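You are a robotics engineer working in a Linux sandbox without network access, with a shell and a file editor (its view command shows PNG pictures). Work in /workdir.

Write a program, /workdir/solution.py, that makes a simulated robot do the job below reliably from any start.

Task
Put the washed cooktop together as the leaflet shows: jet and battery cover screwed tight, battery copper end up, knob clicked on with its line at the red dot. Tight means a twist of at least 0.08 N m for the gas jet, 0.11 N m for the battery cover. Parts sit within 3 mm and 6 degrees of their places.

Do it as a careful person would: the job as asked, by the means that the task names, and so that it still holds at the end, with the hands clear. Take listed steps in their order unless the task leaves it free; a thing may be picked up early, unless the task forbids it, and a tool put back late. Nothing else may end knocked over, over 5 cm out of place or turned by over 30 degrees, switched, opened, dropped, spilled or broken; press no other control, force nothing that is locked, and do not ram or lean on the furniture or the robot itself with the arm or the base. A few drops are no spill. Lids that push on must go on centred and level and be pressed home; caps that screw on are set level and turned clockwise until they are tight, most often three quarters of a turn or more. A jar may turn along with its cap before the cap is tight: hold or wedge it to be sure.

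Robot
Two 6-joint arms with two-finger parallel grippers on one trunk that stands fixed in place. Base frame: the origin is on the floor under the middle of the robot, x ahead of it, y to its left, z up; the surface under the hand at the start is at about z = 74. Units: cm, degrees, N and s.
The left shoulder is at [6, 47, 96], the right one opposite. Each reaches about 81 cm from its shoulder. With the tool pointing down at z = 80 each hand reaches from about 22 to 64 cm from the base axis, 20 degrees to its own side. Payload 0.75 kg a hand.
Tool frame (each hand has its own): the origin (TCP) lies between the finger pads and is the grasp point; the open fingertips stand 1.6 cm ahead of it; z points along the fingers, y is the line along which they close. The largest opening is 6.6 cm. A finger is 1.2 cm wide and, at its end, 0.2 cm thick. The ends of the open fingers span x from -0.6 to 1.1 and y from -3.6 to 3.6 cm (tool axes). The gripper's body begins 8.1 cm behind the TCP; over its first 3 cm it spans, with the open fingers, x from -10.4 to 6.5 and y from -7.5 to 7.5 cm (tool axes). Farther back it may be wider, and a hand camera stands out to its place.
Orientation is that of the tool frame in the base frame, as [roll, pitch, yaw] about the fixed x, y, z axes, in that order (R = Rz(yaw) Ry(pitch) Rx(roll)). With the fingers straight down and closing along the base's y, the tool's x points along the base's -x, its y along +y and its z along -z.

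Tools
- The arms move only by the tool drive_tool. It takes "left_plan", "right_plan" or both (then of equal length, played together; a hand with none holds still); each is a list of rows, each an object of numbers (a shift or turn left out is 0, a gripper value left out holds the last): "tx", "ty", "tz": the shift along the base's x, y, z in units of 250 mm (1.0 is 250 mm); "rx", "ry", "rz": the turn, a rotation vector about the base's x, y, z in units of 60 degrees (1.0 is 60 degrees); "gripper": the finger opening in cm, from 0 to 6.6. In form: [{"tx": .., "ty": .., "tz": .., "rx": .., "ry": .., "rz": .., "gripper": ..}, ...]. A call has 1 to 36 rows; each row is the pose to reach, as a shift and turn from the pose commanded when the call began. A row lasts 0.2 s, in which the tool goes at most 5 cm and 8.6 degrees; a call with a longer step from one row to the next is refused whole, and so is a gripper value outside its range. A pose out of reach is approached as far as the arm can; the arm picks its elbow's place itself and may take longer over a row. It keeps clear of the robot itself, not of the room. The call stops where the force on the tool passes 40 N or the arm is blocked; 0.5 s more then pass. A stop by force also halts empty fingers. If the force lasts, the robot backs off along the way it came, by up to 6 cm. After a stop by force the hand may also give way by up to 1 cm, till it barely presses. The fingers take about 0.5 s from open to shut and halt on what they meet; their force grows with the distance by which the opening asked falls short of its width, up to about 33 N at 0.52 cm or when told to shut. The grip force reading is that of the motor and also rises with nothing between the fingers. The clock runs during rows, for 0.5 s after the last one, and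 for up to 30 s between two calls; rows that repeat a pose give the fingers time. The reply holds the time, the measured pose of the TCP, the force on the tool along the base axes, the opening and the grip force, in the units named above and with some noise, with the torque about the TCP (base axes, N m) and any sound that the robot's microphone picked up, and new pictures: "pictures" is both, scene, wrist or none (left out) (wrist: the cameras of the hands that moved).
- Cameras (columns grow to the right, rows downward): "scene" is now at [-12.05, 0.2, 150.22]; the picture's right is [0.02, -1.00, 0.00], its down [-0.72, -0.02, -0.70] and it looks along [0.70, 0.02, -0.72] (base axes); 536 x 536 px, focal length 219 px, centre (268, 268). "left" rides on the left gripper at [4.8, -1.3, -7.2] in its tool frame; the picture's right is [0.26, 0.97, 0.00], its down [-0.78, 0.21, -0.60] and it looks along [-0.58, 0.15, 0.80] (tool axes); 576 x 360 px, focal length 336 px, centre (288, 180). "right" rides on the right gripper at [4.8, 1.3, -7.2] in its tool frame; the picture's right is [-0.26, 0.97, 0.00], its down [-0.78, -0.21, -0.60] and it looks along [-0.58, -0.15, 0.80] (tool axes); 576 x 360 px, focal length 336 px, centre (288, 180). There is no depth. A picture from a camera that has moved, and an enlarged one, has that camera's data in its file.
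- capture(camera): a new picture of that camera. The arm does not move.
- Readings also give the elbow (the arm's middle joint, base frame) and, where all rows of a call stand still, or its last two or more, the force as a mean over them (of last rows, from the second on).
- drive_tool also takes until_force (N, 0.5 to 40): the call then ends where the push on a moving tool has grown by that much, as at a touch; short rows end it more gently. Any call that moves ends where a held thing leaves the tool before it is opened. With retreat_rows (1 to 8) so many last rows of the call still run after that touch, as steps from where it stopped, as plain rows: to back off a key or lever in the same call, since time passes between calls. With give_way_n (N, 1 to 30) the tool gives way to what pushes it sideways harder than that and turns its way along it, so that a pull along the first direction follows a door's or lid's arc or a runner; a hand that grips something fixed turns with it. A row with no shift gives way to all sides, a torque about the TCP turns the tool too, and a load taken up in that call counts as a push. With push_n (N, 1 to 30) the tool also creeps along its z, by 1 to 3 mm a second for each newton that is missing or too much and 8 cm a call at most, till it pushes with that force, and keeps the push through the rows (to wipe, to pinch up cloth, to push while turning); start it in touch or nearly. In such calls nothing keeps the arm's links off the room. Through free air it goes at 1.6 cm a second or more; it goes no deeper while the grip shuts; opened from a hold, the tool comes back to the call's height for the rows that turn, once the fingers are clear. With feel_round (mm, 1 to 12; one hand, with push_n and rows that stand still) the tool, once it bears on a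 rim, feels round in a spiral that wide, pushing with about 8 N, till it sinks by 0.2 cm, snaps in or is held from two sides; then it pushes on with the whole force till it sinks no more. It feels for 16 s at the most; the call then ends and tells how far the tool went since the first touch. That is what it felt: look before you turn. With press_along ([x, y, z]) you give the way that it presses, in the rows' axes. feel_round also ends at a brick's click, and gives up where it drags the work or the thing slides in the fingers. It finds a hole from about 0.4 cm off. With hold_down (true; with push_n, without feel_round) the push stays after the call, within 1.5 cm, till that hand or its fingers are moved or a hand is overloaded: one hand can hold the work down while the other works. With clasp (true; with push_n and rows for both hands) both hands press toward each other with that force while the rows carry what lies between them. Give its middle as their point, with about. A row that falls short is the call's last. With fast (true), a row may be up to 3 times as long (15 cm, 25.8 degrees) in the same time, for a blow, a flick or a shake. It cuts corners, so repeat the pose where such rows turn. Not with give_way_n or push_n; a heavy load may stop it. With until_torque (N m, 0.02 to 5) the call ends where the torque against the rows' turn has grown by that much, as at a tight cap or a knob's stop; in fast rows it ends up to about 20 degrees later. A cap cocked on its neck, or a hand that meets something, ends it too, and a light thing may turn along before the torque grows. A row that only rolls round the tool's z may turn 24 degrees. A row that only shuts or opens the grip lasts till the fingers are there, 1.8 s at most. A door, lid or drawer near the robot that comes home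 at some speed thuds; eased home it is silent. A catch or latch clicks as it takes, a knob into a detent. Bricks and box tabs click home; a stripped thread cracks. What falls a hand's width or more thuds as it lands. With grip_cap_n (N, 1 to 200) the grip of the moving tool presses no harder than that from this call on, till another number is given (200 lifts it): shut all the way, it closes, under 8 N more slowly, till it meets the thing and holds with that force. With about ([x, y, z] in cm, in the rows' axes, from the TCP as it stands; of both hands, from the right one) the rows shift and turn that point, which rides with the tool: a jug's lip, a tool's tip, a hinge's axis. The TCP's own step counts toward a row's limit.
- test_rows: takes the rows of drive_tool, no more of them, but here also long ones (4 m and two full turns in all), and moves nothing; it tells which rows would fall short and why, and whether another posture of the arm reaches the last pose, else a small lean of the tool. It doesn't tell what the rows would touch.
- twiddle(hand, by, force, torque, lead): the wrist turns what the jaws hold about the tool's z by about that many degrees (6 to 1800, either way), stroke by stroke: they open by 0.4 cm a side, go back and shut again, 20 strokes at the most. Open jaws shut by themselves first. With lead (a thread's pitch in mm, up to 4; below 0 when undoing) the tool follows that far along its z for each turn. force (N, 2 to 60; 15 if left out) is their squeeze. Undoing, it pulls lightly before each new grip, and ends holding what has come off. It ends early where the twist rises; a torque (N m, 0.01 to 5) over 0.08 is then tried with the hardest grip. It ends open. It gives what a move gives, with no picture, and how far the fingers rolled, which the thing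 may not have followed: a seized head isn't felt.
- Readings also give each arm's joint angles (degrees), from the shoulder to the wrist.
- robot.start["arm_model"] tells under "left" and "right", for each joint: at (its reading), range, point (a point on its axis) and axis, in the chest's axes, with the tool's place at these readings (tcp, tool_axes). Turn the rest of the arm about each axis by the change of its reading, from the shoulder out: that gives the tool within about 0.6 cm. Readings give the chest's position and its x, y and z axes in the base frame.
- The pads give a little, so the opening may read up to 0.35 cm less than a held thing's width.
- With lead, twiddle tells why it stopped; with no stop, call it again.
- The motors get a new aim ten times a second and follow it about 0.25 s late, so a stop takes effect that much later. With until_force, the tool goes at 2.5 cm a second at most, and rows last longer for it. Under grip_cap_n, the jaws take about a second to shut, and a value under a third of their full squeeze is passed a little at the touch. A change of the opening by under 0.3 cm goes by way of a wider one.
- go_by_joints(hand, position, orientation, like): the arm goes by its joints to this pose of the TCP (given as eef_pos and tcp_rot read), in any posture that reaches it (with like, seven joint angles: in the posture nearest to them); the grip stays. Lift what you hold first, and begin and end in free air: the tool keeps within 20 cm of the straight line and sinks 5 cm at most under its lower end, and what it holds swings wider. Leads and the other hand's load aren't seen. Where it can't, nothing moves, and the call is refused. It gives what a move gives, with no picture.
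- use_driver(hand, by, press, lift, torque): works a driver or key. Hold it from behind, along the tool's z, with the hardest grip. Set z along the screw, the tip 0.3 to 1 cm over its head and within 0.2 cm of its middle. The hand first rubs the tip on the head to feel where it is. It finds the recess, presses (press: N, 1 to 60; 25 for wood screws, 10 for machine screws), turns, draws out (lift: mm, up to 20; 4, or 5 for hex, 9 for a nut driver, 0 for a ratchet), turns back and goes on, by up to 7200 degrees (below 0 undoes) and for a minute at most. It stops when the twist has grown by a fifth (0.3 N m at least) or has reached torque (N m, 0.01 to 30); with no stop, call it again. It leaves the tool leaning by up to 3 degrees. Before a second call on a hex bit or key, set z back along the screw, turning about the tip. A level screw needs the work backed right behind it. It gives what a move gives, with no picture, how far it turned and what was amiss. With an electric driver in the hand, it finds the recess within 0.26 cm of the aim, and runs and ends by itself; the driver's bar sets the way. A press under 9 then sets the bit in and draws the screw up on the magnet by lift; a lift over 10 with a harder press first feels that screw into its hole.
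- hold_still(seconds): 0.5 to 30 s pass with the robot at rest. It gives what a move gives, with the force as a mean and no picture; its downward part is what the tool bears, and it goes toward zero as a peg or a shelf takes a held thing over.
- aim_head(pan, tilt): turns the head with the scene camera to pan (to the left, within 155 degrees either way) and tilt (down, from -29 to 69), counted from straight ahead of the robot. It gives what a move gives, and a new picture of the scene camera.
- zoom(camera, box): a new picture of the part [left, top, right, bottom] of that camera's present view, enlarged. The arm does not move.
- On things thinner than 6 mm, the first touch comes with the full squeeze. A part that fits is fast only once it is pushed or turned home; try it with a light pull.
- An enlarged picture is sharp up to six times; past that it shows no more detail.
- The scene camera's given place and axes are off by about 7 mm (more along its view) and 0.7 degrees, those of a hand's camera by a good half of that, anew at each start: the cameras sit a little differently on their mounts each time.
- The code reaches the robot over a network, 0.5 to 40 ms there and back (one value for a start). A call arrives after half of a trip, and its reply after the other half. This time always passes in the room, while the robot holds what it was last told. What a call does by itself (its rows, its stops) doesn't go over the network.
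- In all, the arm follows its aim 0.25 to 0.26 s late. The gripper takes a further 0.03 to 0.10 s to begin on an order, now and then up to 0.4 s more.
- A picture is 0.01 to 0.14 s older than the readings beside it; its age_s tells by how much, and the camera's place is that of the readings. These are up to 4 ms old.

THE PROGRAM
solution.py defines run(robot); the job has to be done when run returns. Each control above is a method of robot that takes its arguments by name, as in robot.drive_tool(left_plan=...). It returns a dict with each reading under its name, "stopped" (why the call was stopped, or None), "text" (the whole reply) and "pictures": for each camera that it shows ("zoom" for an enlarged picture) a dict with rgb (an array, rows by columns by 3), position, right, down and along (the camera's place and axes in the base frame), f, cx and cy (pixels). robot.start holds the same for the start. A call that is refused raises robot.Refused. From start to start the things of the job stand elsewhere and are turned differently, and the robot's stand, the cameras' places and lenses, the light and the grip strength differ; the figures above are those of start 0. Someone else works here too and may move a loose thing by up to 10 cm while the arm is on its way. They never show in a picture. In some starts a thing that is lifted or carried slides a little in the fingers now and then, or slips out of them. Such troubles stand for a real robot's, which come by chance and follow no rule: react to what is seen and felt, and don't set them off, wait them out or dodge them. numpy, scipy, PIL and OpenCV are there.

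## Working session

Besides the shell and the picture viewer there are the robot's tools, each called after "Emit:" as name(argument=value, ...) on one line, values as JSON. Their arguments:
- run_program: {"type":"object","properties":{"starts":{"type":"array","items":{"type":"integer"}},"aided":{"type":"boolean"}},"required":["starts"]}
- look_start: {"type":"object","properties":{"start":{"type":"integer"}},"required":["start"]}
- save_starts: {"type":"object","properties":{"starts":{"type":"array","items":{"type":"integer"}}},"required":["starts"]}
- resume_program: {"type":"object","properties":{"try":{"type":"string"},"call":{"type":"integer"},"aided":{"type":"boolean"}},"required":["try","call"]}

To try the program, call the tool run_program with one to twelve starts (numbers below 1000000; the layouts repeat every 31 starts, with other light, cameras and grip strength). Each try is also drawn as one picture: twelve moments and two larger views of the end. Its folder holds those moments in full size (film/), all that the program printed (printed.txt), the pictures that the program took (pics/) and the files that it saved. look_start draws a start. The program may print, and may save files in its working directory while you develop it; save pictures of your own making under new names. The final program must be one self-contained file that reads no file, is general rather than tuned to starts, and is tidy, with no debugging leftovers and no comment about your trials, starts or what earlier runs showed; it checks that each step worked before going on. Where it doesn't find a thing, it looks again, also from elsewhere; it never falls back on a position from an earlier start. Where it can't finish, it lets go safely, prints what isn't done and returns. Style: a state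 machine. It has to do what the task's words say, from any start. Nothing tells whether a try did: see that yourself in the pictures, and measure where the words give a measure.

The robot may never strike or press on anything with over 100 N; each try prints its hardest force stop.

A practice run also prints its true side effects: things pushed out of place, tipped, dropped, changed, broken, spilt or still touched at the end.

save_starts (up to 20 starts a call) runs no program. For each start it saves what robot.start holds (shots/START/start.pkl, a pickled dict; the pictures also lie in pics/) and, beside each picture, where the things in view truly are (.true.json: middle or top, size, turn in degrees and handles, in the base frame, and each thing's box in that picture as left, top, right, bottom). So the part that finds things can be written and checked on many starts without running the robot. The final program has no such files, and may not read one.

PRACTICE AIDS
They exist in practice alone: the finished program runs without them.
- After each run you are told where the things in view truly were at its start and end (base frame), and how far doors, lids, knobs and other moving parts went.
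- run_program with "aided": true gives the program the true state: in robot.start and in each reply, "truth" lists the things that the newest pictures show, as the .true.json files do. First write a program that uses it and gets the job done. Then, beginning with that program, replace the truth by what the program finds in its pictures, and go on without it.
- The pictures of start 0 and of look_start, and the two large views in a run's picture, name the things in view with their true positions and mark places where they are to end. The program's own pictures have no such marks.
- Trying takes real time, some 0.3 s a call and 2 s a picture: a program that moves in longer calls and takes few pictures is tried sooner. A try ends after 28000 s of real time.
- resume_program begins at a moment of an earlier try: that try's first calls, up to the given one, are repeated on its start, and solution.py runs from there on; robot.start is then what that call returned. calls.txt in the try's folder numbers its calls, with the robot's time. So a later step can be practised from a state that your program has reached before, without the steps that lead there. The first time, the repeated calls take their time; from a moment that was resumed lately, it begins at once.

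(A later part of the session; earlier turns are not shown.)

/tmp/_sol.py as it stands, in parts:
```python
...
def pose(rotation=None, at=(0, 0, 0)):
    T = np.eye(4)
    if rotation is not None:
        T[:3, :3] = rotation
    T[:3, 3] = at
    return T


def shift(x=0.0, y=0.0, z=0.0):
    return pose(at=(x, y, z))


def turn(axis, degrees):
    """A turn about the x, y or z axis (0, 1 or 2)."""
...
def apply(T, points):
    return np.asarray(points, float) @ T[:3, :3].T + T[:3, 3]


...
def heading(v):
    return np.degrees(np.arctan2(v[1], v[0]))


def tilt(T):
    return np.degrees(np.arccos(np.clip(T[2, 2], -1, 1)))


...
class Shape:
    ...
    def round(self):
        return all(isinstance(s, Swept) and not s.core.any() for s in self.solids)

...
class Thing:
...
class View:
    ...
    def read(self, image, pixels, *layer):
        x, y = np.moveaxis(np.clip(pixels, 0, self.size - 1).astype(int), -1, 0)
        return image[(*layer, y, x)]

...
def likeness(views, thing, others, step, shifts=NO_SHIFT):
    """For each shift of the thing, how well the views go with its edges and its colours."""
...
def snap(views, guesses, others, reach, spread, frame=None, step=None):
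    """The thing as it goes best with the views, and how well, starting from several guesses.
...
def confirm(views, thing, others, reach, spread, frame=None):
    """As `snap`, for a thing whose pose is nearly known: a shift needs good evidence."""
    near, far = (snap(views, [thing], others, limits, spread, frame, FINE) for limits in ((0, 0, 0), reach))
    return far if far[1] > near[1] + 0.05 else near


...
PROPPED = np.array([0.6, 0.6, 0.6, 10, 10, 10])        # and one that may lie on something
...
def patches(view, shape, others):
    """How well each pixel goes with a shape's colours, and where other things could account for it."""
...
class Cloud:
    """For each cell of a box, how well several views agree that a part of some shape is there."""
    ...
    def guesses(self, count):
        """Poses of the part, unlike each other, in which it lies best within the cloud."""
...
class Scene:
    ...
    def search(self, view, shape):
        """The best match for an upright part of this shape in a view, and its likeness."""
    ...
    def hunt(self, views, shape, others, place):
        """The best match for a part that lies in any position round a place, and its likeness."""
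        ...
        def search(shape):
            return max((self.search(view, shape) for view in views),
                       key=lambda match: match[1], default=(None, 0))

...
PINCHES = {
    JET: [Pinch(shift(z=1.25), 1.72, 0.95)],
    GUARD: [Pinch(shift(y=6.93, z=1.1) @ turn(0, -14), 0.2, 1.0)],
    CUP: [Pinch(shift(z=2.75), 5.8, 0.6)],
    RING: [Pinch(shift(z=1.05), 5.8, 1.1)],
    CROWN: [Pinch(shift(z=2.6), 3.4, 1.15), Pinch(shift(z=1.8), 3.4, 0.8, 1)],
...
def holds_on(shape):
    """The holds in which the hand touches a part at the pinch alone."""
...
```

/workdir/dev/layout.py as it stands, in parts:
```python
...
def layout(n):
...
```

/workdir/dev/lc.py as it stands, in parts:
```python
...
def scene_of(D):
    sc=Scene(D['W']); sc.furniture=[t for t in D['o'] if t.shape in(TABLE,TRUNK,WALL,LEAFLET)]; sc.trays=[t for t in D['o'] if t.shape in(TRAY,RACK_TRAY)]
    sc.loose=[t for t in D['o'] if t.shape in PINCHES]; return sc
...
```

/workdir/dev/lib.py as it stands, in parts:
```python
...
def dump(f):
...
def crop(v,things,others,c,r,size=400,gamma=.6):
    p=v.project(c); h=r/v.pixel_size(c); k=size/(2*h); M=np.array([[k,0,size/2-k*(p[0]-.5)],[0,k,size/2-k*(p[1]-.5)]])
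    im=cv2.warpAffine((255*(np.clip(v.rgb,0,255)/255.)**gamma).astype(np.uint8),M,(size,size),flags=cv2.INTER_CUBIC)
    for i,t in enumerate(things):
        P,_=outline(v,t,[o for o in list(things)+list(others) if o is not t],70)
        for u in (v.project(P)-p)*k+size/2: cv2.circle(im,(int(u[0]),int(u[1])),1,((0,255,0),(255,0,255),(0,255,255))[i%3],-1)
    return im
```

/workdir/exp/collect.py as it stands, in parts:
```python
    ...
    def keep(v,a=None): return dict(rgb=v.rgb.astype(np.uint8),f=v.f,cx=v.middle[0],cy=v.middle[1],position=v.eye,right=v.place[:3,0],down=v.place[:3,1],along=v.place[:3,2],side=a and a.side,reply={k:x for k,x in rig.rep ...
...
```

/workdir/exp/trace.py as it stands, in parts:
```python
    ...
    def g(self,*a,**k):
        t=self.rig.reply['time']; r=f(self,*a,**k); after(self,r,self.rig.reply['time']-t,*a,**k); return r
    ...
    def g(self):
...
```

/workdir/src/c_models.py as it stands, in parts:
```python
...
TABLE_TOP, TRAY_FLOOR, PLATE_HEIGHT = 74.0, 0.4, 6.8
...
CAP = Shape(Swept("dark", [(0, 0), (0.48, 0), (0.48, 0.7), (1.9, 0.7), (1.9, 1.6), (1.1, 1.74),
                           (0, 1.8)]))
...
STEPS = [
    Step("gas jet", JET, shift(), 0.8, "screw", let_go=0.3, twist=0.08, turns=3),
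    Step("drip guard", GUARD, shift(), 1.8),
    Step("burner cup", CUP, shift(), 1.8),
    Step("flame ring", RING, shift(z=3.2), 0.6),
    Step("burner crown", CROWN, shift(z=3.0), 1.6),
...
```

```bash
cd /workdir && for f in dev/lib.py dev/layout.py dev/p1.py exp/trace.py exp/full.py exp/drops.py dev/lc.py dev/st.py dev/replay.py; do echo "### $f"; cat $f; done; ls runs | tail -40; du -sh runs
```

```text
### dev/lib.py
import glob,sys,pickle,json,time
sys.path.insert(0,'/workdir/dev')
_src=''.join(open(f).read() for f in sorted(glob.glob('/workdir/src/*.py')))
open('/tmp/_sol.py','w').write(_src)
exec(compile(_src,'/tmp/_sol.py','exec'))
from mont import mont
from PIL import Image
np.set_printoptions(precision=2,suppress=True,linewidth=200)
def loadpic(p):
    c=json.load(open(p+'.json')); c={k:(np.array(v) if isinstance(v,list) else v) for k,v in c.items()}; c['rgb']=np.array(Image.open(p+'.png').convert('RGB')); return c
def draw(view,things,others=(),scale=1,gamma=.7,cols=((0,255,0),(255,0,255),(0,255,255)),n=250):
    im=(255*(np.clip(view.rgb,0,255)/255.)**gamma).astype(np.uint8)
    if scale!=1: im=cv2.resize(im,None,fx=scale,fy=scale,interpolation=cv2.INTER_CUBIC)
    for i,t in enumerate(things):
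        P,_=outline(view,t,[o for o in list(things)+list(others) if o is not t and o.shape is not t.shape],n)
        for p in view.project(P)*scale: im[int(p[1]),int(p[0])]=cols[i%len(cols)]; im[int(p[1])-1,int(p[0])]=cols[i%len(cols)]
    return im
class Fake:
    Refused=RuntimeError
    def __init__(s,n): s.start=pickle.load(open(f'/workdir/shots/{n}/start.pkl','rb'))
SH={k.lower():v for k,v in list(globals().items()) if isinstance(v,Shape)}
def dump(f):
    D=pickle.load(open(glob.glob(f)[0],'rb')); D['v']=[View(p,p['place'],p['steel']) for p in D['views']]; S=SH[D['shape']]
    D['g']=[Thing(S,T) for T in D['guesses']]; D['t']=Thing(S,D['found']); D['o']=[Thing(SH[n],T) for n,T in D['things']]
    for v,p in zip(D['v'],D['views']):
        v.body=[]
        for side,T,o,b in p.get('hands',D['hands']):
            v.body+=[Thing(finger_shape(round(o,2)),T),Thing(knuckle_shape(round(o,2)),T)]
            if 'hands' in p: v.body+=[Thing(palm_shape(-1 if side=='left' else 1),b[0]),Thing(LINK,b[1]),Thing(LINK,b[2])]
    return D
def crop(v,things,others,c,r,size=400,gamma=.6):
    p=v.project(c); h=r/v.pixel_size(c); k=size/(2*h); M=np.array([[k,0,size/2-k*(p[0]-.5)],[0,k,size/2-k*(p[1]-.5)]])
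    im=cv2.warpAffine((255*(np.clip(v.rgb,0,255)/255.)**gamma).astype(np.uint8),M,(size,size),flags=cv2.INTER_CUBIC)
    for i,t in enumerate(things):
        P,_=outline(v,t,[o for o in list(things)+list(others) if o is not t],70)
        for u in (v.project(P)-p)*k+size/2: cv2.circle(im,(int(u[0]),int(u[1])),1,((0,255,0),(255,0,255),(0,255,255))[i%3],-1)
    return im
### dev/layout.py
exec(open('/workdir/dev/data.py').read())
def layout(n):
    T={}
    for f in glob.glob(f'/workdir/shots/{n}/pics/*.true.json'):
        d=json.load(open(f)); d=d if isinstance(d,list) else d.get('things',d)
        for t in d:
            if 'centre' in t: T[(t['name'],round(t['centre'][0]),round(t['centre'][1]))]=t
    if n in RUNS:
        for t in pickle.load(open(RUNS[n],'rb')).get('truth',[]): T[(t['name'],round(t['centre'][0]),round(t['centre'][1]))]=t
    return list(T.values())
def true_scene(n):
    T=layout(n); c=[t for t in T if 'cooktop' in t['name']][0]
    W=shift(c['centre'][0],c['centre'][1],80.8)@turn(2,c['yaw']+90)@shift(2.55); sc=Scene(W)
    for t in sorted([t for t in T if 'tray' in t['name']],key=lambda t:-t['centre'][1]):
        sc.trays.append(Thing(RACK_TRAY if t['centre'][1]<0 else TRAY,shift(*t['centre'][:2],74)@turn(2,t['yaw']+90)))
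    sc.furniture=[Thing(TABLE,shift(z=74)),Thing(WALL,shift(60,-63,74)),Thing(TRUNK,np.eye(4)),Thing(LEAFLET,shift(W[0,3]+17,W[1,3],74))]
    for t,th in truth_things(dict(truth=T)):
        if th.shape is CAP and t['tilt']>20:
            th=Thing(CAP,shift(*t['centre'][:2],t['centre'][2]-1.0)@turn(2,t['yaw'])@CAP.rests[2])
        sc.loose.append(th)
    return sc
### dev/p1.py
exec(open('/workdir/dev/layout.py').read())
import os
rig=Rig(Fake(0))
def desc(b): 
    return '%s l%d az%d'%(b.arm.side[0],180-tilt(b.tool),heading(b.tool[:,2]))
V=len(sys.argv)<5
order=sys.argv[1]; S=[s for s in STEPS if s.shape is SUPPORT]; S=[[s for s in S if s.name[-1]==str(int(k)+1)][0] for k in order[:5]]
ST=STEPS[:6]+S+STEPS[11:]
for n in map(int,sys.argv[2:]):
    sc=true_scene(n); out=[]; t0=time.time()
    for st in ST[int(os.environ.get("FROM",0)):]:
        parts=[p for p in sc.loose if p.shape is st.shape]
        if not parts: continue
        p=parts[0]
        if len(order)==5 or st.shape is SUPPORT:
          t=time.time(); pl=Planner(rig,sc,st)
          R=[(pl.fetching(p),p) for p in parts]; (c,pick),p=min(R,key=lambda r:r[0][0]); o='%s %.1f'%(st.name.split()[-1],c)
          if pick:
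            o+=' %s h%d'%(desc(pick),PINCHES[st.shape].index(pick.hold.pinch)); b=pick
            pp=pl.placing(b.arm,b.hold)
            if pp and pp.cost+pick.cost<c+.01: o+='>%s s%d'%(desc(pp),pp.stroke)
            else:
                m=pl.passing([pick])
                if m and m.cost<c+.01: b=m.taking; o+=' HO h%d>%s'%(PINCHES[st.shape].index(b.hold.pinch),desc(pl.placing(b.arm,b.hold)))
                else: o+=' PUT'
          if V or c>4.5 or 'HO' in o: out.append(o+' (%d %.0fs)'%(len(pl.endings),time.time()-t))
        sc.loose.remove(p); sc.fitted.append(p.at(sc.place_of(st)))
    print(order,n,sc.cooktop.pose[:2,3],round(time.time()-t0),' | '.join(out),flush=True)
### exp/trace.py


import time as _time, pickle as _pickle, traceback as _tb, os as _os
np.set_printoptions(precision=2,suppress=True,linewidth=220)
_J={}; _F=open('trace.txt','w') if __name__!='__dev__' else None
_NM={id(v):k.lower() for k,v in list(globals().items()) if isinstance(v,Shape)}
def LOG(*a):
    j=_J.get('j'); print('%6.1f'%(j.rig.reply['time'] if j else 0),*[round(float(x),2) if isinstance(x,float) else x for x in a],file=_F,flush=True)
def _draw(view,things,others=()):
    im=(255*(np.clip(view.rgb,0,255)/255.)**.7).astype(np.uint8)
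    for i,t in enumerate(things):
        P,_=outline(view,t,[o for o in list(things)+list(others) if o is not t],120)
        for p in view.project(P): im[max(int(p[1])-1,0):int(p[1])+1,int(p[0])]=((0,255,0),(255,0,255),(0,255,255))[min(i,2)]
    return im
def SAVE(tag,views,things,others=()):
    _J['n']=_J.get('n',0)+1; name='o%03d_%s.jpg'%(_J['n'],tag)
    ims=[_draw(v,things,others) for v in views]; ims=[cv2.resize(i,(i.shape[1]*360//i.shape[0],360)) for i in ims]
    if ims: cv2.imwrite(name,np.hstack(ims)[...,::-1],[cv2.IMWRITE_JPEG_QUALITY,88])
    return name
_snap=snap; _confirm=confirm
def confirm(views,g,others,*a,**k):
    _J['in']=1; r=_confirm(views,g,others,*a,**k); _J['in']=0; _seen(views,[g],others,r); return r
def snap(views,guesses,others,*a,**k):
    r=_snap(views,guesses,others,*a,**k)
    if not _J.get('in') and _J['state']!='choose': _seen(views,guesses,others,r)
    return r
def _seen(views,guesses,others,r):
    j=_J['j']
    if _J.get('state') not in('survey',):
        t=r[0]; nm=SAVE(_J['state']+'_'+_NM[id(t.shape)],views,[t,j.scene.cooktop],others); g=guesses[0]
        LOG('  snap',nm,'score',r[1],'moved',difference(uprighted(g.pose,t.pose) if t.shape.round else t.pose,g.pose),'at',t.centre,'tilt',tilt(t.pose))
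        if _J.get('dump'): _pickle.dump(dict(views=[dict(rgb=v.rgb.astype(np.uint8),f=v.f,cx=v.middle[0],cy=v.middle[1],place=v.place,steel=v.steel,hands=v.hands) for v in views],guesses=[g.pose for g in guesses],shape=_NM[id(t.shape)],found=t.pose,W=j.scene.cooktop.pose,things=[(_NM[id(o.shape)],o.pose) for o in others if id(o.shape) in _NM],hands=[(a.side,a.tool,a.opening,a.q) for a in j.rig.arms]),open(nm[:-4]+'.pkl','wb'))
_register=register
_look=Rig.look
def _looked(self,*a):
    v=_look(self,*a); v.hands=[(a.side,a.tool,a.opening,[t.pose for t in a.body()]) for a in self.arms]; return v
Rig.look=_looked
_sw=Arm.swing
def _swing(s,point,angle,**k):
    T=s.tool; r=_sw(s,point,angle,**k)
    if angle<0: LOG('  swing',difference(s.tool,T)[5],'off',apply(s.tool@inverse(T),point)-point,'tq',np.array(s.reading('ft_torque')),'F',np.array(s.reading('force')),*_J.get('truth',lambda:[])())
    return r
Arm.swing=_swing
_fc=Scene.find_cooktop
def _find_cooktop(s,view,*a):
    old=s.cooktop.pose; r=_fc(s,view,*a)
    if s.cooktop.pose is not old: LOG('  COOKTOP moved',difference(s.cooktop.pose,old),SAVE('cooktop',[view],[s.cooktop],s.fitted))
    return r
Scene.find_cooktop=_find_cooktop
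def register(view,*a):
    p=view.place; r=_register(view,*a); D=view.place@inverse(p); LOG('  reg',r,apply(D,a[2])-a[2]); return r
def _wrap(cls,name,after):
    f=getattr(cls,name)
    def g(self,*a,**k):
        t=self.rig.reply['time']; r=f(self,*a,**k); after(self,r,self.rig.reply['time']-t,*a,**k); return r
    setattr(cls,name,g)
def _settled(s,r,dt,goal,tip=np.eye(4),within=.08):
    if within<.12: LOG('  settle',s.side,difference(s.tool@tip,goal),'dt',dt)
_wrap(Arm,'settle',_settled)
_wrap(Arm,'advance',lambda s,r,dt,*a,**k:LOG('  advance left',r,'dt',dt))
_wrap(Arm,'grip',lambda s,r,dt,o,*a,**k:LOG('  grip',s.side,o,'->',s.reading('grip_width'),s.reading('finger_force'),s.rig.reply.get('sound') or ''))
def _nudged(s,r,dt,w,tip,pushing=False,stride=None):
    if pushing: j=_J['j']; LOG('   push',w,'h',(s.tool@tip)[2,3]-j.scene.place_of(j.step)[2,3],'F',np.array(s.reading('force')).round().astype(int),'lag',(s.aim-s.q)[1:3])
_wrap(Arm,'nudge',_nudged); _wrap(Arm,'circle',lambda s,r,dt,tip,rad:LOG('   circle',rad,'h',(s.tool@tip)[2,3]-_J['j'].scene.place_of(_J['j'].step)[2,3]))
def _called(self,control,**k):
    r=_call(self,control,**k)
    if r.get('stopped'): LOG('  STOP',r['stopped'])
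    for l in r['text'].split('\n'):
        if 'sound' in l.lower() or 'heard' in l.lower(): LOG('  SOUND',l)
    return r
_call=Rig.call; Rig.call=_called
_fp=Scene.find_parts
def _find_parts(self,views,wanted,*a):
    t=_time.process_time(); n=len(self.loose); _fp(self,views,wanted,*a)
    if wanted: LOG('  sought',[_NM[id(s)] for s in wanted],a,'got',[_NM[id(p.shape)] for p in self.loose[n:]],'cpu',_time.process_time()-t)
Scene.find_parts=_find_parts
_se=Scene.search
def _search(self,view,shape,*a):
    r=_se(self,view,shape,*a)
    if r[1]>.3: LOG('     search',_NM[id(shape)],r[1],r[0].centre)
    return r
Scene.search=_search
_mis=misplacement
def misplacement(part,place):
    r=_mis(part,place); LOG('  misplacement',np.array(r)); return r
def _state(name):
    f=getattr(Job,name)
    def g(self):
        _J['j']=self; _J['state']=name; t=_time.process_time()
        b=self.berth; LOG(name.upper(),self.todo[0].name if self.todo else '',*(['q2=%d %s str%d pinch%d lean%d az%d cost%.1f'%(b.arm.joints_for(b.tool)[2],b.arm.side,b.stroke,PINCHES[b.hold.shape].index(b.hold.pinch),180-tilt(b.tool),heading(b.tool[:,2]),b.cost)] if b and name in('pick','align','start_thread') else []))
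        try: r=f(self)
        except Trouble as e: LOG('TROUBLE',e); raise
        if name=='survey': LOG('  found',[(_NM[id(p.shape)],p.centre.round(1).tolist(),int(tilt(p.pose))) for p in self.scene.loose],'missing',[_NM[id(s)] for s in self.missing()],'furn',[(_NM[id(p.shape)],p.pose[:2,3].round(1).tolist()) for p in self.scene.trays+self.scene.furniture[2:]])
        if name=='calibrate': LOG('  W',to_twist(self.scene.cooktop.pose))
        if _time.process_time()-t>8: LOG('  cpu',_time.process_time()-t)
        return r
    setattr(Job,name,g)
def trace_states():
    for s in State: _state(s.name.lower())
### exp/full.py
_J['dump']=1
trace_states()
### exp/drops.py

import glob as _glob
_J['dump']=1
_SUB={'A':slice(6,11),'B':slice(11,14),'C':slice(0,6)}
_PLAN=dict(__PLAN__)
_run0=run
def run(robot):
    n=None
    for f in _glob.glob('/workdir/shots/*/start.pkl'):
        s=_pickle.load(open(f,'rb'))
        if norm(np.array(s['left_eef_pos'])-robot.start['left_eef_pos'])+norm(np.array(s['right_eef_pos'])-robot.start['right_eef_pos'])<.1: n=int(f.split('/')[-2])
    sub=_PLAN.get(n,'B'); STEPS[:]=STEPS[_SUB[sub]]; _J['rng']=np.random.default_rng(n or 0); _J['drops']={}; _J['most']=2 if sub=='B' else 1
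    print('subset',n,sub); _run0(robot)
_pick=Job.pick
def pick(self):
    r=_pick(self); k=_J['drops'].get(self.step.name,0)
    if k<_J['most']:
        _J['drops'][self.step.name]=k+1; g=_J['rng']; arm=self.arm
        d=np.r_[g.uniform(-1.5,1.5,2),g.uniform(0,2.5)]
        if arm.reaches(pose(at=d)@arm.tool): arm.slide(pose(at=d)@arm.tool)
        LOG('DROP',self.step.name,d); arm.grip(min(self.berth.hold.opening+.5,6.6)); arm.grip(0)
        raise Trouble('test drop')
    return r
Job.pick=pick
_finish=Job.finish
def finish(self):
    _finish(self)
    if self.todo:
        LOG('GAVE UP',self.step.name); print('gave up',self.step.name); self.todo.pop(0); self.troubles=0; self.seated=False; self.scene.mistaken=[]
        if self.todo: return State.SURVEY
Job.finish=finish
_survey=Job.survey
def survey(self):
    r=_survey(self); t=self.rig.reply.get('truth') or []; t=t if isinstance(t,list) else t.get('things',[])
    LOG('  TRUTH',[(x['name'][:14],np.round(x['centre'],1).tolist(),int(x.get('tilt',0))) for x in t if 'centre' in x and x.get('tilt',0)>3]); return r
Job.survey=survey
_rel=Arm.relax
def _relax(s):
    a=s.reading('ft_torque')[2]; _rel(s); LOG('  relax',float(a),'->',float(s.reading('ft_torque')[2]),'limit',_J['j'].screwing.limit)
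Arm.relax=_relax
trace_states()
### dev/lc.py
# look_closer offline on dumps:  lc.py glob-of-run-dirs [only-low]
exec(open('/workdir/dev/lib.py').read())
import os
def scene_of(D):
    sc=Scene(D['W']); sc.furniture=[t for t in D['o'] if t.shape in(TABLE,TRUNK,WALL,LEAFLET)]; sc.trays=[t for t in D['o'] if t.shape in(TRAY,RACK_TRAY)]
    sc.loose=[t for t in D['o'] if t.shape in PINCHES]; return sc
def firsts(d):
    out=[];new=False
    for l in open(d+'/trace.txt'):
        if ' CHOOSE ' in l: new=True
        m=re.search(r'snap (o\d+_choose\w+).jpg score (\S+)',l)
        if m and new: out.append([m.group(1),float(m.group(2)),float(m.group(2))]); new=False
        elif m: out[-1][2]=max(out[-1][2],float(m.group(2)))
    return out
if __name__=='__main__':
  for d in sorted(glob.glob('/workdir/runs/'+sys.argv[1])):
    for name,s0,s1 in firsts(d):
        if s0>float(sys.argv[2]): continue
        D=dump(d+'/'+name+'.pkl'); sc=scene_of(D); t=time.time()
        p,s=sc.look_closer(D['v'],D['g'][0])
        print(os.path.basename(d),name,'old',s0,s1,'new %.2f'%s,'tilt %.0f'%tilt(p.pose),'was %.0f'%tilt(D['t'].pose),'dpos',p.centre-D['t'].centre,'gap %.2f'%gaps_to(D['o'],p.probes,1).min(),'%.0fs'%(time.time()-t),flush=True)
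### dev/st.py
# strays offline: st.py START survey-indices...
exec(open('/workdir/dev/replay.py').read().split("if __name__")[0])
n=int(sys.argv[1]); SV=pickle.load(open(f'/tmp/sv_026_{n}.pkl','rb'))
KEY={'pan support fi':SUPPORT,'gas jet':JET,'igniter batter':BATTERY,'gas knob':KNOB,'battery cover':COVER,'burner cap':CAP}
def scene(k,want):
    sv=SV[k]; V=views_of(sv); wide,*hv=V[:5]; f=f'/tmp/sc_{n}_{k}.pkl'; sc=Scene(sv['W'])
    if os.path.exists(f): sc.trays,sc.furniture,sc.loose=[[Thing(SH[s],T) for s,T in L] for L in pickle.load(open(f,'rb'))]
    else:
        sc.find_furniture(wide,*hv[:2]); sc.find_expected(hv,sc.racked+[Thing(SUPPORT,sv['W']@s) for s in SOCKETS])
        sc.find_parts(hv,[s for s in (JET,GUARD,CUP,RING,CROWN,CAP,BATTERY,KNOB,COVER) if s not in want])
        NM={id(v):k for k,v in SH.items()}; pickle.dump([[(NM[id(t.shape)],t.pose) for t in L] for L in (sc.trays,sc.furniture,sc.loose)],open(f,'wb'))
    return sc,V[1:]
s0,V0=scene(0,[])
for k in map(int,sys.argv[2:]):
    tr=[t for t in SV[k]['truth'] if t[2]>40]; want=[KEY[t[0]] for t in tr] or [JET if n==16 else COVER]
    sc,V=scene(k,want); sc.backdrop=[(v,s0.things) for v in V0[:4]]; t=time.time()
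    spots=sorted([s for v in V[:4] for s in sc.spots(v,want[0])],key=lambda s:-s[0])
    print(n,k,'known',len(s0.loose),len(sc.loose),'truth',[x[1:] for x in tr],'%.0fs'%(time.time()-t),'\n    ',[(round(a,2),p[:2].round().tolist()) for a,p in spots[:7]],flush=True)
### dev/replay.py
# rebuild the surveys of a traced run from its pictures -> /tmp/sv_RUN_START.pkl
exec(open('/workdir/dev/lib.py').read())
import os,ast
def replay(run,n):
    d=f'/workdir/runs/{run}_start{n}'; rig=Rig(Fake(n))
    names=sorted([f[:-5] for f in os.listdir(d+'/pics') if f.endswith('.json') and 'true' not in f and not f.startswith('000')],key=lambda s:int(s.split('_')[0]))
    P=[(s.split('_')[1],d+'/pics/'+s) for s in names]
    def pose_arm(arm,p):
        T=given_place(p)@inverse(arm.given_mount)
        rig.reply[arm.side+'_eef_pos']=T[:3,3]; rig.reply[arm.side+'_tcp_rot']=Rotation.from_matrix(T[:3,:3]).as_euler('xyz',degrees=True)
    def park(arm):
        T=arm.chain.tool(arm.parked); rig.reply[arm.side+'_eef_pos']=T[:3,3]; rig.reply[arm.side+'_tcp_rot']=Rotation.from_matrix(T[:3,:3]).as_euler('xyz',degrees=True)
    body=lambda: rig.left.whole()+rig.right.whole()
    for a in rig.arms: park(a)
    head=given_place(rig.reply['pictures']['scene']); hv=View(loadpic(P[0][1]),head,None,body())
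    fit=find_on_level(hv,COOKTOP,shift(50,0,80.8),(16,14),steps(9,3)); W=fit.pose; S=[]; C={'left':[],'right':[]}; i=1
    while P[i][0]!='zoom':
        arm=getattr(rig,P[i][0]); p=loadpic(P[i][1]); park(rig.other(arm)); pose_arm(arm,p); v=View(p,arm.tool@arm.mount,None,body()); i+=1
        f=line_up(v,Thing(COOKTOP,W),10 if len(C[arm.side])<3 else 5,(3,3,3,5,5,5))
        if f.agreement>.6:
            S.append(Sighting(arm,arm.q,inverse(v.place)@f.pose,np.linalg.cholesky(f.information+1e-6*np.eye(6)).T)); C[arm.side].append(plate_colour(v,f.pose)); W=calibrate(rig.arms,S,fit.pose)[0]
    for a in rig.arms: a.steel=np.median(C[a.side],0)
    f=line_up(hv,Thing(COOKTOP,W),2.5,np.ones(6)); head=W@inverse(f.pose)@head; hs=plate_colour(hv,f.pose)
    ishead=lambda k: k<len(P) and P[k][0]=='zoom' and json.load(open(P[k][1]+'.json'))['position'][2]>140
    TR=[ast.literal_eval(l.split('TRUTH')[1].strip()) for l in open(d+'/trace.txt') if ' TRUTH ' in l]; out=[]
    while i<len(P):
        if all(ishead(i+k) for k in range(5)) and not ishead(i+5):
            for a in rig.arms: park(a)
            V=[(P[i+k][1],head,hs,[(t.pose) for t in body()]) for k in range(5)]; i+=5
            while i<len(P) and P[i][0]!='zoom' and len(V)<13:
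                arm=getattr(rig,P[i][0]); pose_arm(arm,loadpic(P[i][1])); V.append((P[i][1],arm.tool@arm.mount,arm.steel,[t.pose for t in body()])); i+=1
            out.append(dict(W=W,V=V,truth=TR[len(out)] if len(out)<len(TR) else None))
        else: i+=1
    pickle.dump(out,open(f'/tmp/sv_{run}_{n}.pkl','wb')); print(n,len(out),len(TR),[len(o['V']) for o in out],to_twist(W))
def views_of(sv):
    shapes=[finger_shape(6.5),knuckle_shape(6.5),palm_shape(-1),LINK,LINK,finger_shape(6.5),knuckle_shape(6.5),palm_shape(1),LINK,LINK]
    out=[]
    for p,place,steel,b in sv['V']:
        v=View(loadpic(p),place,steel,[Thing(s,T) for s,T in zip(shapes,b)]); out.append(v)
        if 'zoom' in p: continue
        k=0 if p.endswith('left') else 5
        def dark(o):
            P=apply(b[k],[(.4,s*(o/2+.3+.3*(1.6-z)),z) for s in(-1,1) for z in(0,-.6,-1.2,-2)]); return v.read(v.smooth,v.project(P)).mean()
        o=min((0,2.1,2.5,2.8,4.1,6.5),key=dark); v.body[k]=Thing(finger_shape(o),b[k]); v.body[k+1]=Thing(knuckle_shape(o),b[k])
    return out
if __name__=='__main__':
    for n in sys.argv[2:]: replay(sys.argv[1],int(n))
019_start7
020_start0
020_start7
021_start7
022_start0
022_start1
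022_start4
022_start7
023_start1
023_start10
023_start13
023_start2
023_start26
023_start3
023_start30
023_start5
024_start101
024_start102
024_start104
024_start105
024_start107
024_start108
024_start109
024_start110
024_start111
024_start112
024_start113
024_start99
025_start10
025_start109
025_start113
025_start26
026_start0
026_start16
026_start2
026_start20
026_start3
026_start5
026_start7
026_start9
6.5G	runs
```

```bash
cd /workdir && cat > dev/rests.py <<'EOF'
exec(open('/workdir/dev/layout.py').read())
for st in STEPS[:7]+STEPS[11:]:
    s=st.shape
    print(st.name,[(int(tilt(r)),round(float(apply(r,s.centre)[2]),2)) for r in s.rests],'holds',[sum(h.pinch is p for h in holds_on(s)) for p in PINCHES[s]])
EOF
python3 dev/rests.py
```

```text
gas jet [(0, 1.02), (89, 0.89), (153, 0.91)] holds [60]
drip guard [(0, 0.85), (180, 0.85)] holds [36]
burner cup [(0, 1.9), (180, 1.9), (69, 2.56)] holds [60]
flame ring [(0, 0.7), (180, 0.7), (89, 2.9)] holds [60]
burner crown [(0, 1.5), (180, 1.5), (89, 1.7), (55, 1.8)] holds [60, 60]
burner cap [(0, 0.9), (176, 0.9), (26, 1.02), (89, 1.9)] holds [60]
pan support 1 [(0, 4.2), (89, 0.5), (89, 0.5), (89, 3.09), (58, 0.9), (178, 4.17)] holds [111, 104, 102, 97, 88, 96, 89]
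battery [(0, 2.5), (89, 0.7), (164, 2.48)] holds [60, 60, 60]
knob [(0, 1.4), (128, 1.28), (128, 1.28), (179, 1.39), (93, 2.05), (93, 2.05)] holds [62, 64, 67, 67, 120, 120]
battery cover [(0, 1.3), (180, 1.3), (89, 1.48), (134, 1.87)] holds [60]
```

```bash
cd /workdir && (time python3 dev/lc.py '024_start104' 0.58) 2>&1 | tail
```

```text
024_start104 o040_choose_cap old 0.06 0.16 new 0.12 tilt 95 was 26 dpos [0.31 0.25 0.78] gap -0.14 4s
024_start104 o045_choose_cap old 0.11 0.32 new 0.32 tilt 3 was 26 dpos [-0.6  -0.97 -0.03] gap -0.18 4s
024_start104 o050_choose_cap old 0.01 0.07 new 0.03 tilt 90 was 27 dpos [1.01 0.94 0.91] gap -0.27 6s
024_start104 o055_choose_cap old 0.21 0.29 new 0.21 tilt 92 was 25 dpos [-0.53 -0.81  1.08] gap -0.01 6s
024_start104 o060_choose_cap old 0.19 0.24 new 0.18 tilt 90 was 28 dpos [-0.29 -0.14  0.82] gap -0.18 5s
024_start104 o065_choose_cap old 0.21 0.22 new 0.20 tilt 32 was 89 dpos [-1.28  0.28 -0.88] gap -0.12 4s

real	0m44.322s
user	0m43.517s
sys	0m0.760s
```

```bash
cd /workdir && cat > /tmp/t1.py <<'EOF'
exec(open('/workdir/dev/lc.py').read().split("if __name__")[0])
ims=[]
for name in ('o040','o045','o050','o055'):
    D=dump('/workdir/runs/024_start104/'+name+'_choose_cap.pkl'); sc=scene_of(D); g=D['g'][0]
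    print(name,len(D['v']),g.centre,[ (v.steel, v.eye) for v in D['v']])
    for v in D['v']: ims.append(crop(v,[g],D['o'],g.centre,5,300))
cv2.imwrite('/tmp/m.jpg',np.vstack([np.hstack(ims[:4]),np.hstack(ims[4:8])])[...,::-1])
EOF
python3 /tmp/t1.py; git log 2>/dev/null | head -3; ls /tmp/src_* -d
```

```text
o040 2 [ 23.51 -57.31  75.02] [(array([155.08, 161.05, 163.92], dtype=float32), array([ 25.36, -55.77,  94.25])), (array([155.08, 161.05, 163.92], dtype=float32), array([ 31.93, -37.94,  88.32]))]
o045 2 [ 64.52 -19.31  75.02] [(array([155.08, 161.05, 163.92], dtype=float32), array([ 52.55, -25.42,  88.47])), (array([155.08, 161.05, 163.92], dtype=float32), array([ 59.56, -47.84,  85.79]))]
o050 2 [ 55.7  -30.63  75.42] [(array([155.08, 161.05, 163.92], dtype=float32), array([ 52.72, -38.08,  92.99])), (array([155.08, 161.05, 163.92], dtype=float32), array([ 42.13, -15.47,  89.67]))]
o055 2 [41.8   8.   75.02] [(array([159.47, 164.06, 165.15], dtype=float32), array([38.27, 17.08, 91.38])), (array([159.47, 164.06, 165.15], dtype=float32), array([45.56, 25.38, 81.81]))]
/tmp/src_024
```

View /tmp/m.jpg

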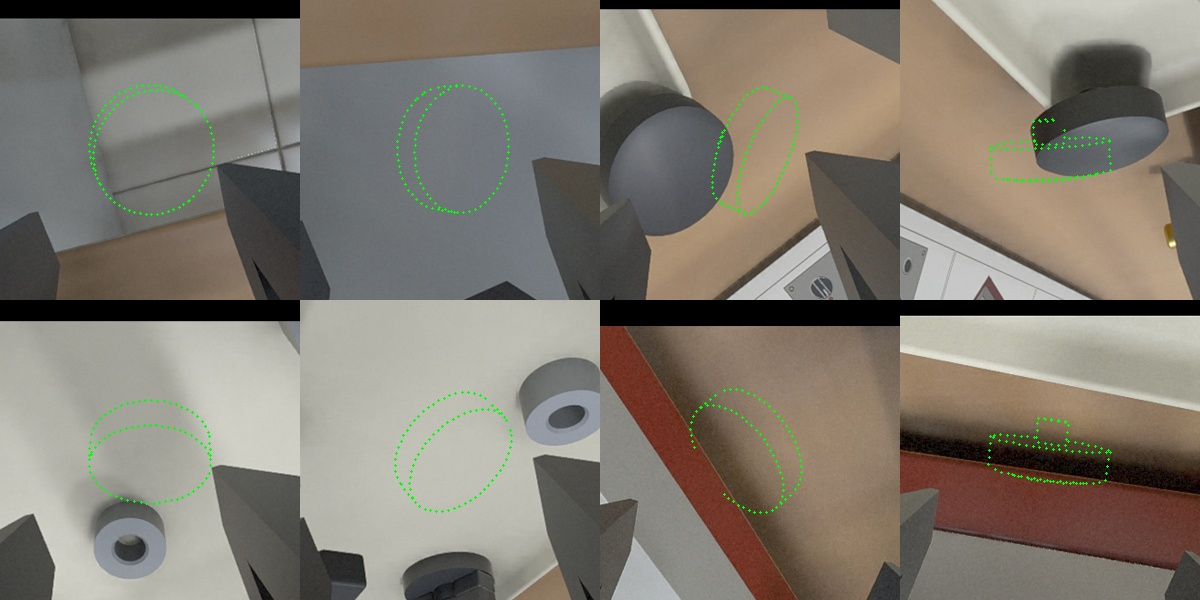

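```bash
cd /workdir && grep -n "choose_cap\|TROUBLE\|CHOOSE" runs/024_start104/trace.txt | sed -n 1,40p | cut -c1-170; cat > /tmp/t1.py <<'EOF'
exec(open('/workdir/dev/lc.py').read().split("if __name__")[0])
D=dump('/workdir/runs/024_start104/o045_choose_cap.pkl'); sc=scene_of(D); g=D['g'][0]; V=D['v']
others=sc.things; shape=CAP; place=g.centre
reach = 1.5 * shape.radius + 1
low, high = np.maximum(place - reach, (-np.inf, -np.inf, TABLE_TOP)), place + reach
print(low,high,shape.radius)
c=Cloud(V,shape,others,low,high,shape.radius/10)
w=c.values.ravel(); print(w.max(),(c.points*(w[:,None]>.6)).sum(0)/(w>.6).sum(),(w>.6).sum())
G=c.guesses(40)
for t in G[:10]: print(t.centre,tilt(t.pose),likeness(V,t,others,.2))
t,s=sc.hunt(V,shape,others,place); print(t.centre,tilt(t.pose),s)
ims=[crop(v,[t,G[0]],others,t.centre,5,300) for v in V]
for v in V:
    p,k=patches(v,shape,others); ims.append(cv2.resize(np.dstack([p*255,p*255,k*255.]).clip(0,255).astype(np.uint8),(300,300)))
cv2.imwrite('/tmp/m.jpg',np.hstack(ims)[...,::-1])
EOF
python3 /tmp/t1.py
```

```text
35: 162.9 CHOOSE gas jet
39: 193.9 TROUBLE the gas jet is not where it was
50: 214.9 CHOOSE gas jet
145: 501.0 CHOOSE drip guard
187: 567.9 CHOOSE burner cup
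237: 650.9 CHOOSE flame ring
276: 721.3 CHOOSE burner crown
315: 799.5 CHOOSE burner cap
316: 818.3   snap o025_choose_cap.jpg score 0.38 moved [-0.24  0.25  0.09  1.16 -1.73 -0.  ] at [ 62.72 -22.26  75.39] tilt 2.03
317: 818.3   snap o026_choose_cap.jpg score 0.37 moved [ 0.26  0.12  0.09  0.47 -3.28 -0.05] at [ 62.72 -22.26  75.39] tilt 1.97
318: 818.3   snap o027_choose_cap.jpg score 0.3 moved [-0.12 -0.14  0.09  1.44  1.47 -0.01] at [ 62.5  -22.36  75.43] tilt 179.49
319: 818.3   snap o028_choose_cap.jpg score 0.39 moved [ 0.01 -0.   -0.01 -0.28 -0.14 -0.12] at [ 62.66 -22.07  75.25] tilt 23.7
320: 818.3   snap o029_choose_cap.jpg score 0.26 moved [ 0.    0.01 -0.02 -0.35  0.94  0.32] at [ 62.58 -22.36  76.32] tilt 80.81
321: 818.3 TROUBLE the burner cap is not where it was
363: 873.6 CHOOSE burner cap
364: 923.2   snap o030_choose_cap.jpg score 0.17 moved [ 1.06 -1.03 -0.   -0.08  3.17 -0.7 ] at [ 24.9  -53.38  75.95] tilt 86.82
365: 923.2   snap o031_choose_cap.jpg score 0.12 moved [ 0.   -0.02 -0.04 -0.87  0.45  0.01] at [ 24.19 -51.6   74.8 ] tilt 2.19
366: 923.2   snap o032_choose_cap.jpg score 0.11 moved [-0.02  0.   -0.01 -0.22 -1.06 -0.01] at [ 24.12 -51.65  74.89] tilt 173.29
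367: 923.2   snap o033_choose_cap.jpg score 0.12 moved [-0.01 -0.01  0.01 -2.09  0.25 -0.11] at [ 24.19 -51.6   74.96] tilt 31.34
368: 923.2   snap o034_choose_cap.jpg score 0.16 moved [ 0.    0.    0.   -0.    0.02  0.01] at [ 24.94 -53.09  75.93] tilt 88.43
369: 923.2 TROUBLE the burner cap is not where it was
408: 985.1 CHOOSE burner cap
409:1025.9   snap o035_choose_cap.jpg score 0.2 moved [-0.18 -0.11  0.01  0.17  3.16  0.09] at [ 76.11 -22.88  75.05] tilt 23.12
410:1025.9   snap o036_choose_cap.jpg score 0.21 moved [ 0.06  0.09 -0.04  0.15 -0.09  0.  ] at [ 75.99 -22.65  74.75] tilt 2.31
411:1025.9   snap o037_choose_cap.jpg score 0.21 moved [-0.02 -0.03  0.02  0.22  0.11  0.01] at [ 75.06 -22.17  74.98] tilt 177.23
412:1025.9   snap o038_choose_cap.jpg score 0.22 moved [-0.   -0.01  0.    0.02  0.08  0.04] at [ 75.84 -21.77  75.05] tilt 25.56
413:1025.9   snap o039_choose_cap.jpg score 0.21 moved [ 0.08  0.05 -0.04 -0.71 -0.09 -1.66] at [ 75.28 -21.9   75.9 ] tilt 85.9
414:1025.9 TROUBLE the burner cap is not where it was
454:1079.8 CHOOSE burner cap
455:1127.8   snap o040_choose_cap.jpg score 0.06 moved [-0.11  0.2   0.01  3.36  1.14 -1.72] at [ 23.41 -57.17  75.03] tilt 25.85
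456:1127.8   snap o041_choose_cap.jpg score 0.07 moved [ 0.01 -0.    0.02 -0.25 -0.09  0.  ] at [ 24.52 -57.01  74.94] tilt 0.87
457:1127.8   snap o042_choose_cap.jpg score 0.08 moved [ 0.08  0.   -0.06 -0.22  1.65 -0.01] at [ 24.6  -57.11  74.83] tilt 178.96
458:1127.8   snap o043_choose_cap.jpg score 0.11 moved [ 0.02  0.    0.03 -0.16 -0.86  0.14] at [ 24.43 -57.04  75.08] tilt 24.88
459:1127.8   snap o044_choose_cap.jpg score 0.16 moved [-0.03 -0.01 -0.    0.01  0.86  0.21] at [ 23.72 -56.92  75.81] tilt 95.18
460:1127.8 TROUBLE the burner cap is not where it was
476:1172.4 CHOOSE burner cap
477:1186.8   snap o045_choose_cap.jpg score 0.11 moved [-0.99  0.07  0.06  0.07 -0.61  0.24] at [ 63.52 -19.24  75.08] tilt 25.91
478:1186.8   snap o046_choose_cap.jpg score 0.32 moved [-0.41 -0.51  0.21  1.29  2.81  0.18] at [ 62.92 -20.22  75.06] tilt 3.3
479:1186.8   snap o047_choose_cap.jpg score 0.18 moved [-0.03 -0.14  0.05 -0.05 -0.05 -0.  ] at [ 63.17 -18.91  75.01] tilt 177.79
480:1186.8   snap o048_choose_cap.jpg score 0.13 moved [ 0.01 -0.06  0.02 -1.71 -3.07  1.8 ] at [ 63.3  -19.3   75.11] tilt 27.8
[ 60.47 -23.36  74.  ] [ 68.56 -15.27  79.07] 2.0305922953237148
0.7384321117848203 [ 62.69 -21.12  75.97] 4881
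[ 62.64 -21.91  75.43] 44.70675910102516 [0.22]
[ 62.65 -22.    75.4 ] 57.01664650246223 [0.2]
[ 62.72 -21.55  75.83] 146.25227153701002 [0.22]
[ 62.93 -21.79  75.52] 32.418498374756915 [0.17]
[ 62.57 -21.65  75.68] 127.08162761187776 [0.22]
[ 62.89 -21.88  75.21] 35.6973171833344 [0.18]
[ 62.31 -22.05  75.68] 56.36567729955592 [0.1]
[ 62.95 -21.62  75.48] 140.0037554581611 [0.14]
[ 62.44 -22.32  75.52] 63.614041975372714 [0.14]
[ 62.27 -21.84  75.54] 114.6240423194615 [0.14]
[ 62.52 -22.33  75.92] 163.12959956307563 0.28154009855527534
```

View /tmp/m.jpg

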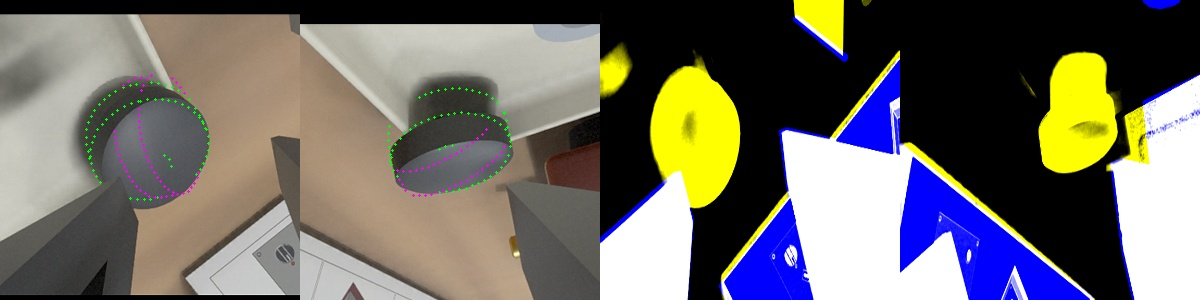

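```bash
cd /workdir && cat > /tmp/t1.py <<'EOF'
exec(open('/workdir/dev/lc.py').read().split("if __name__")[0])
for nm in ('o025','o045'):
    D=dump('/workdir/runs/024_start104/'+nm+'_choose_cap.pkl'); sc=scene_of(D); g=D['g'][0]; V=D['v']
    others=sc.things; shape=CAP; place=g.centre
    c0=np.array([62.66,-22.07,75.6]); t0=time.time()
    G=[Thing(CAP,pose(at=c0)@turn(2,a)@turn(1,b)@shift(*-CAP.centre)) for a in range(0,360,20) for b in (20,35,50,65)]
    t,s=snap(V,G,others,(.6,.6,.6),PROPPED); t,s=confirm(V,t,others,(.2,.2,.2),PROPPED); print(nm,'true',t.centre,tilt(t.pose),heading(t.pose[:,2]),s,time.time()-t0,likeness(V,t,others,.25))
    reach = 1.5 * shape.radius + 1
    low, high = np.maximum(place - reach, (-np.inf, -np.inf, TABLE_TOP)), place + reach
    c=Cloud(V,shape,others,low,high,shape.radius/10)
    G=c.guesses(40)
    for k,u in enumerate(G):
        a=np.degrees(np.arccos(u.pose[:3,2]@t.pose[:3,2]))
        if a<30: print('  ',k,round(a),u.centre-t.centre,likeness(V,u,others,.25), snap(V,[u],others,(.1,.1,.1),PROPPED)[1],snap(V,[u],others,(.5,.5,.5),PROPPED)[1])
    t0=time.time(); u,s=sc.hunt(V,shape,others,place); print(u.centre,tilt(u.pose),s,time.time()-t0)
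    t0=time.time(); u,s=snap(V,G,others,(.5,.5,.5),PROPPED); print(u.centre,tilt(u.pose),s,time.time()-t0)
EOF
python3 /tmp/t1.py
```

```text
o025 true [ 62.62 -22.27  75.41] 18.783689784035605 -148.32727651011965 0.4035082957875626 2.5512592792510986 [0.57]
   2 14 [-0.13 -0.21  0.07] [0.49] 0.507950993331466 0.6094756926235523
   3 27 [ 0.21  0.07 -0.15] [0.45] 0.377475491271476 0.37279258584145264
   19 24 [-0.32 -0.27  0.39] [0.44] 0.40451860041083526 0.3924196056090522
   29 15 [-0.14 -0.06  0.24] [0.5] 0.40361354766772045 0.3961350600402949
   30 18 [-0.53 -0.37  0.7 ] [0.48] 0.4174477622012338 0.6150259544997521
[ 62.47 -22.35  75.85] 1.8670934769007808 0.6003408221537698 1.6697452068328857
[ 62.47 -22.34  75.85] 1.8706870759015342 0.6150259544997521 1.2952806949615479
o045 true [ 62.62 -22.19  75.38] 17.923659208283706 -126.21006222451905 0.3516020806073407 2.2563974857330322 [0.51]
   35 8 [0.07 1.02 0.04] [0.25] 0.3075503902814671 0.2912404514264697
[ 62.52 -22.33  75.92] 163.12959956307563 0.28154009855527534 1.6117513179779053
[ 62.57 -21.93  76.07] 137.35712349042592 0.37103823682585624 1.204270839691162
```

```bash
cd /workdir && cat > dev/hb.py <<'EOF'
# hunt benchmark on dumps
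exec(open('/workdir/dev/lc.py').read().split("if __name__")[0])
def cases():
    out=[]
    for d in sorted(glob.glob('/workdir/runs/026_start*')):
        for l in open(d+'/trace.txt'):
            m=re.search(r'snap (o\d+_choose\w+).jpg score (\S+).*tilt (\S+)',l)
            if m and float(m.group(2))>.58: out.append((d,m.group(1),float(m.group(2)),float(m.group(3))))
    return out
if __name__=='__main__':
    C=cases(); seen=set(); keep=[]
    for d,n,s,t in C:
        k=(d,n.split('_')[-1],int(t>40))
        if k not in seen: seen.add(k); keep.append((d,n,s,t))
    print(len(C),len(keep)); pickle.dump(keep,open('/tmp/hb.pkl','wb'))
    for k in keep: print(os.path.basename(k[0]),k[1:])
EOF
python3 dev/hb.py
```

```text
109 28
026_start0 ('o001_choose_support', 0.69, 1.49)
026_start0 ('o018_choose_support', 0.73, 58.27)
026_start16 ('o001_choose_jet', 0.68, 0.57)
026_start16 ('o005_choose_jet', 0.68, 90.18)
026_start16 ('o019_choose_guard', 0.71, 0.36)
026_start16 ('o025_choose_cup', 0.61, 0.03)
026_start16 ('o038_choose_ring', 0.7, 0.33)
026_start16 ('o044_choose_crown', 0.6, 0.37)
026_start16 ('o048_choose_crown', 0.65, 179.46)
026_start16 ('o053_choose_cap', 0.67, 4.86)
026_start2 ('o009_choose_knob', 0.63, 0.76)
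026_start2 ('o020_choose_cover', 0.64, 1.51)
026_start20 ('o003_choose_jet', 0.63, 1.01)
026_start20 ('o009_choose_guard', 0.69, 0.41)
026_start20 ('o016_choose_cup', 0.83, 0.12)
026_start20 ('o029_choose_ring', 0.66, 0.25)
026_start20 ('o035_choose_crown', 0.62, 0.15)
026_start20 ('o039_choose_crown', 0.59, 179.96)
026_start20 ('o050_choose_cap', 0.68, 0.56)
026_start3 ('o001_choose_support', 0.73, 0.71)
026_start3 ('o035_choose_support', 0.59, 76.44)
026_start5 ('o031_choose_knob', 0.6, 0.25)
026_start5 ('o088_choose_cover', 0.6, 1.75)
026_start7 ('o001_choose_support', 0.69, 0.23)
026_start7 ('o014_choose_support', 0.62, 61.71)
026_start9 ('o001_choose_battery', 0.63, 0.82)
026_start9 ('o017_choose_knob', 0.6, 0.79)
026_start9 ('o041_choose_cover', 0.62, 1.28)
```

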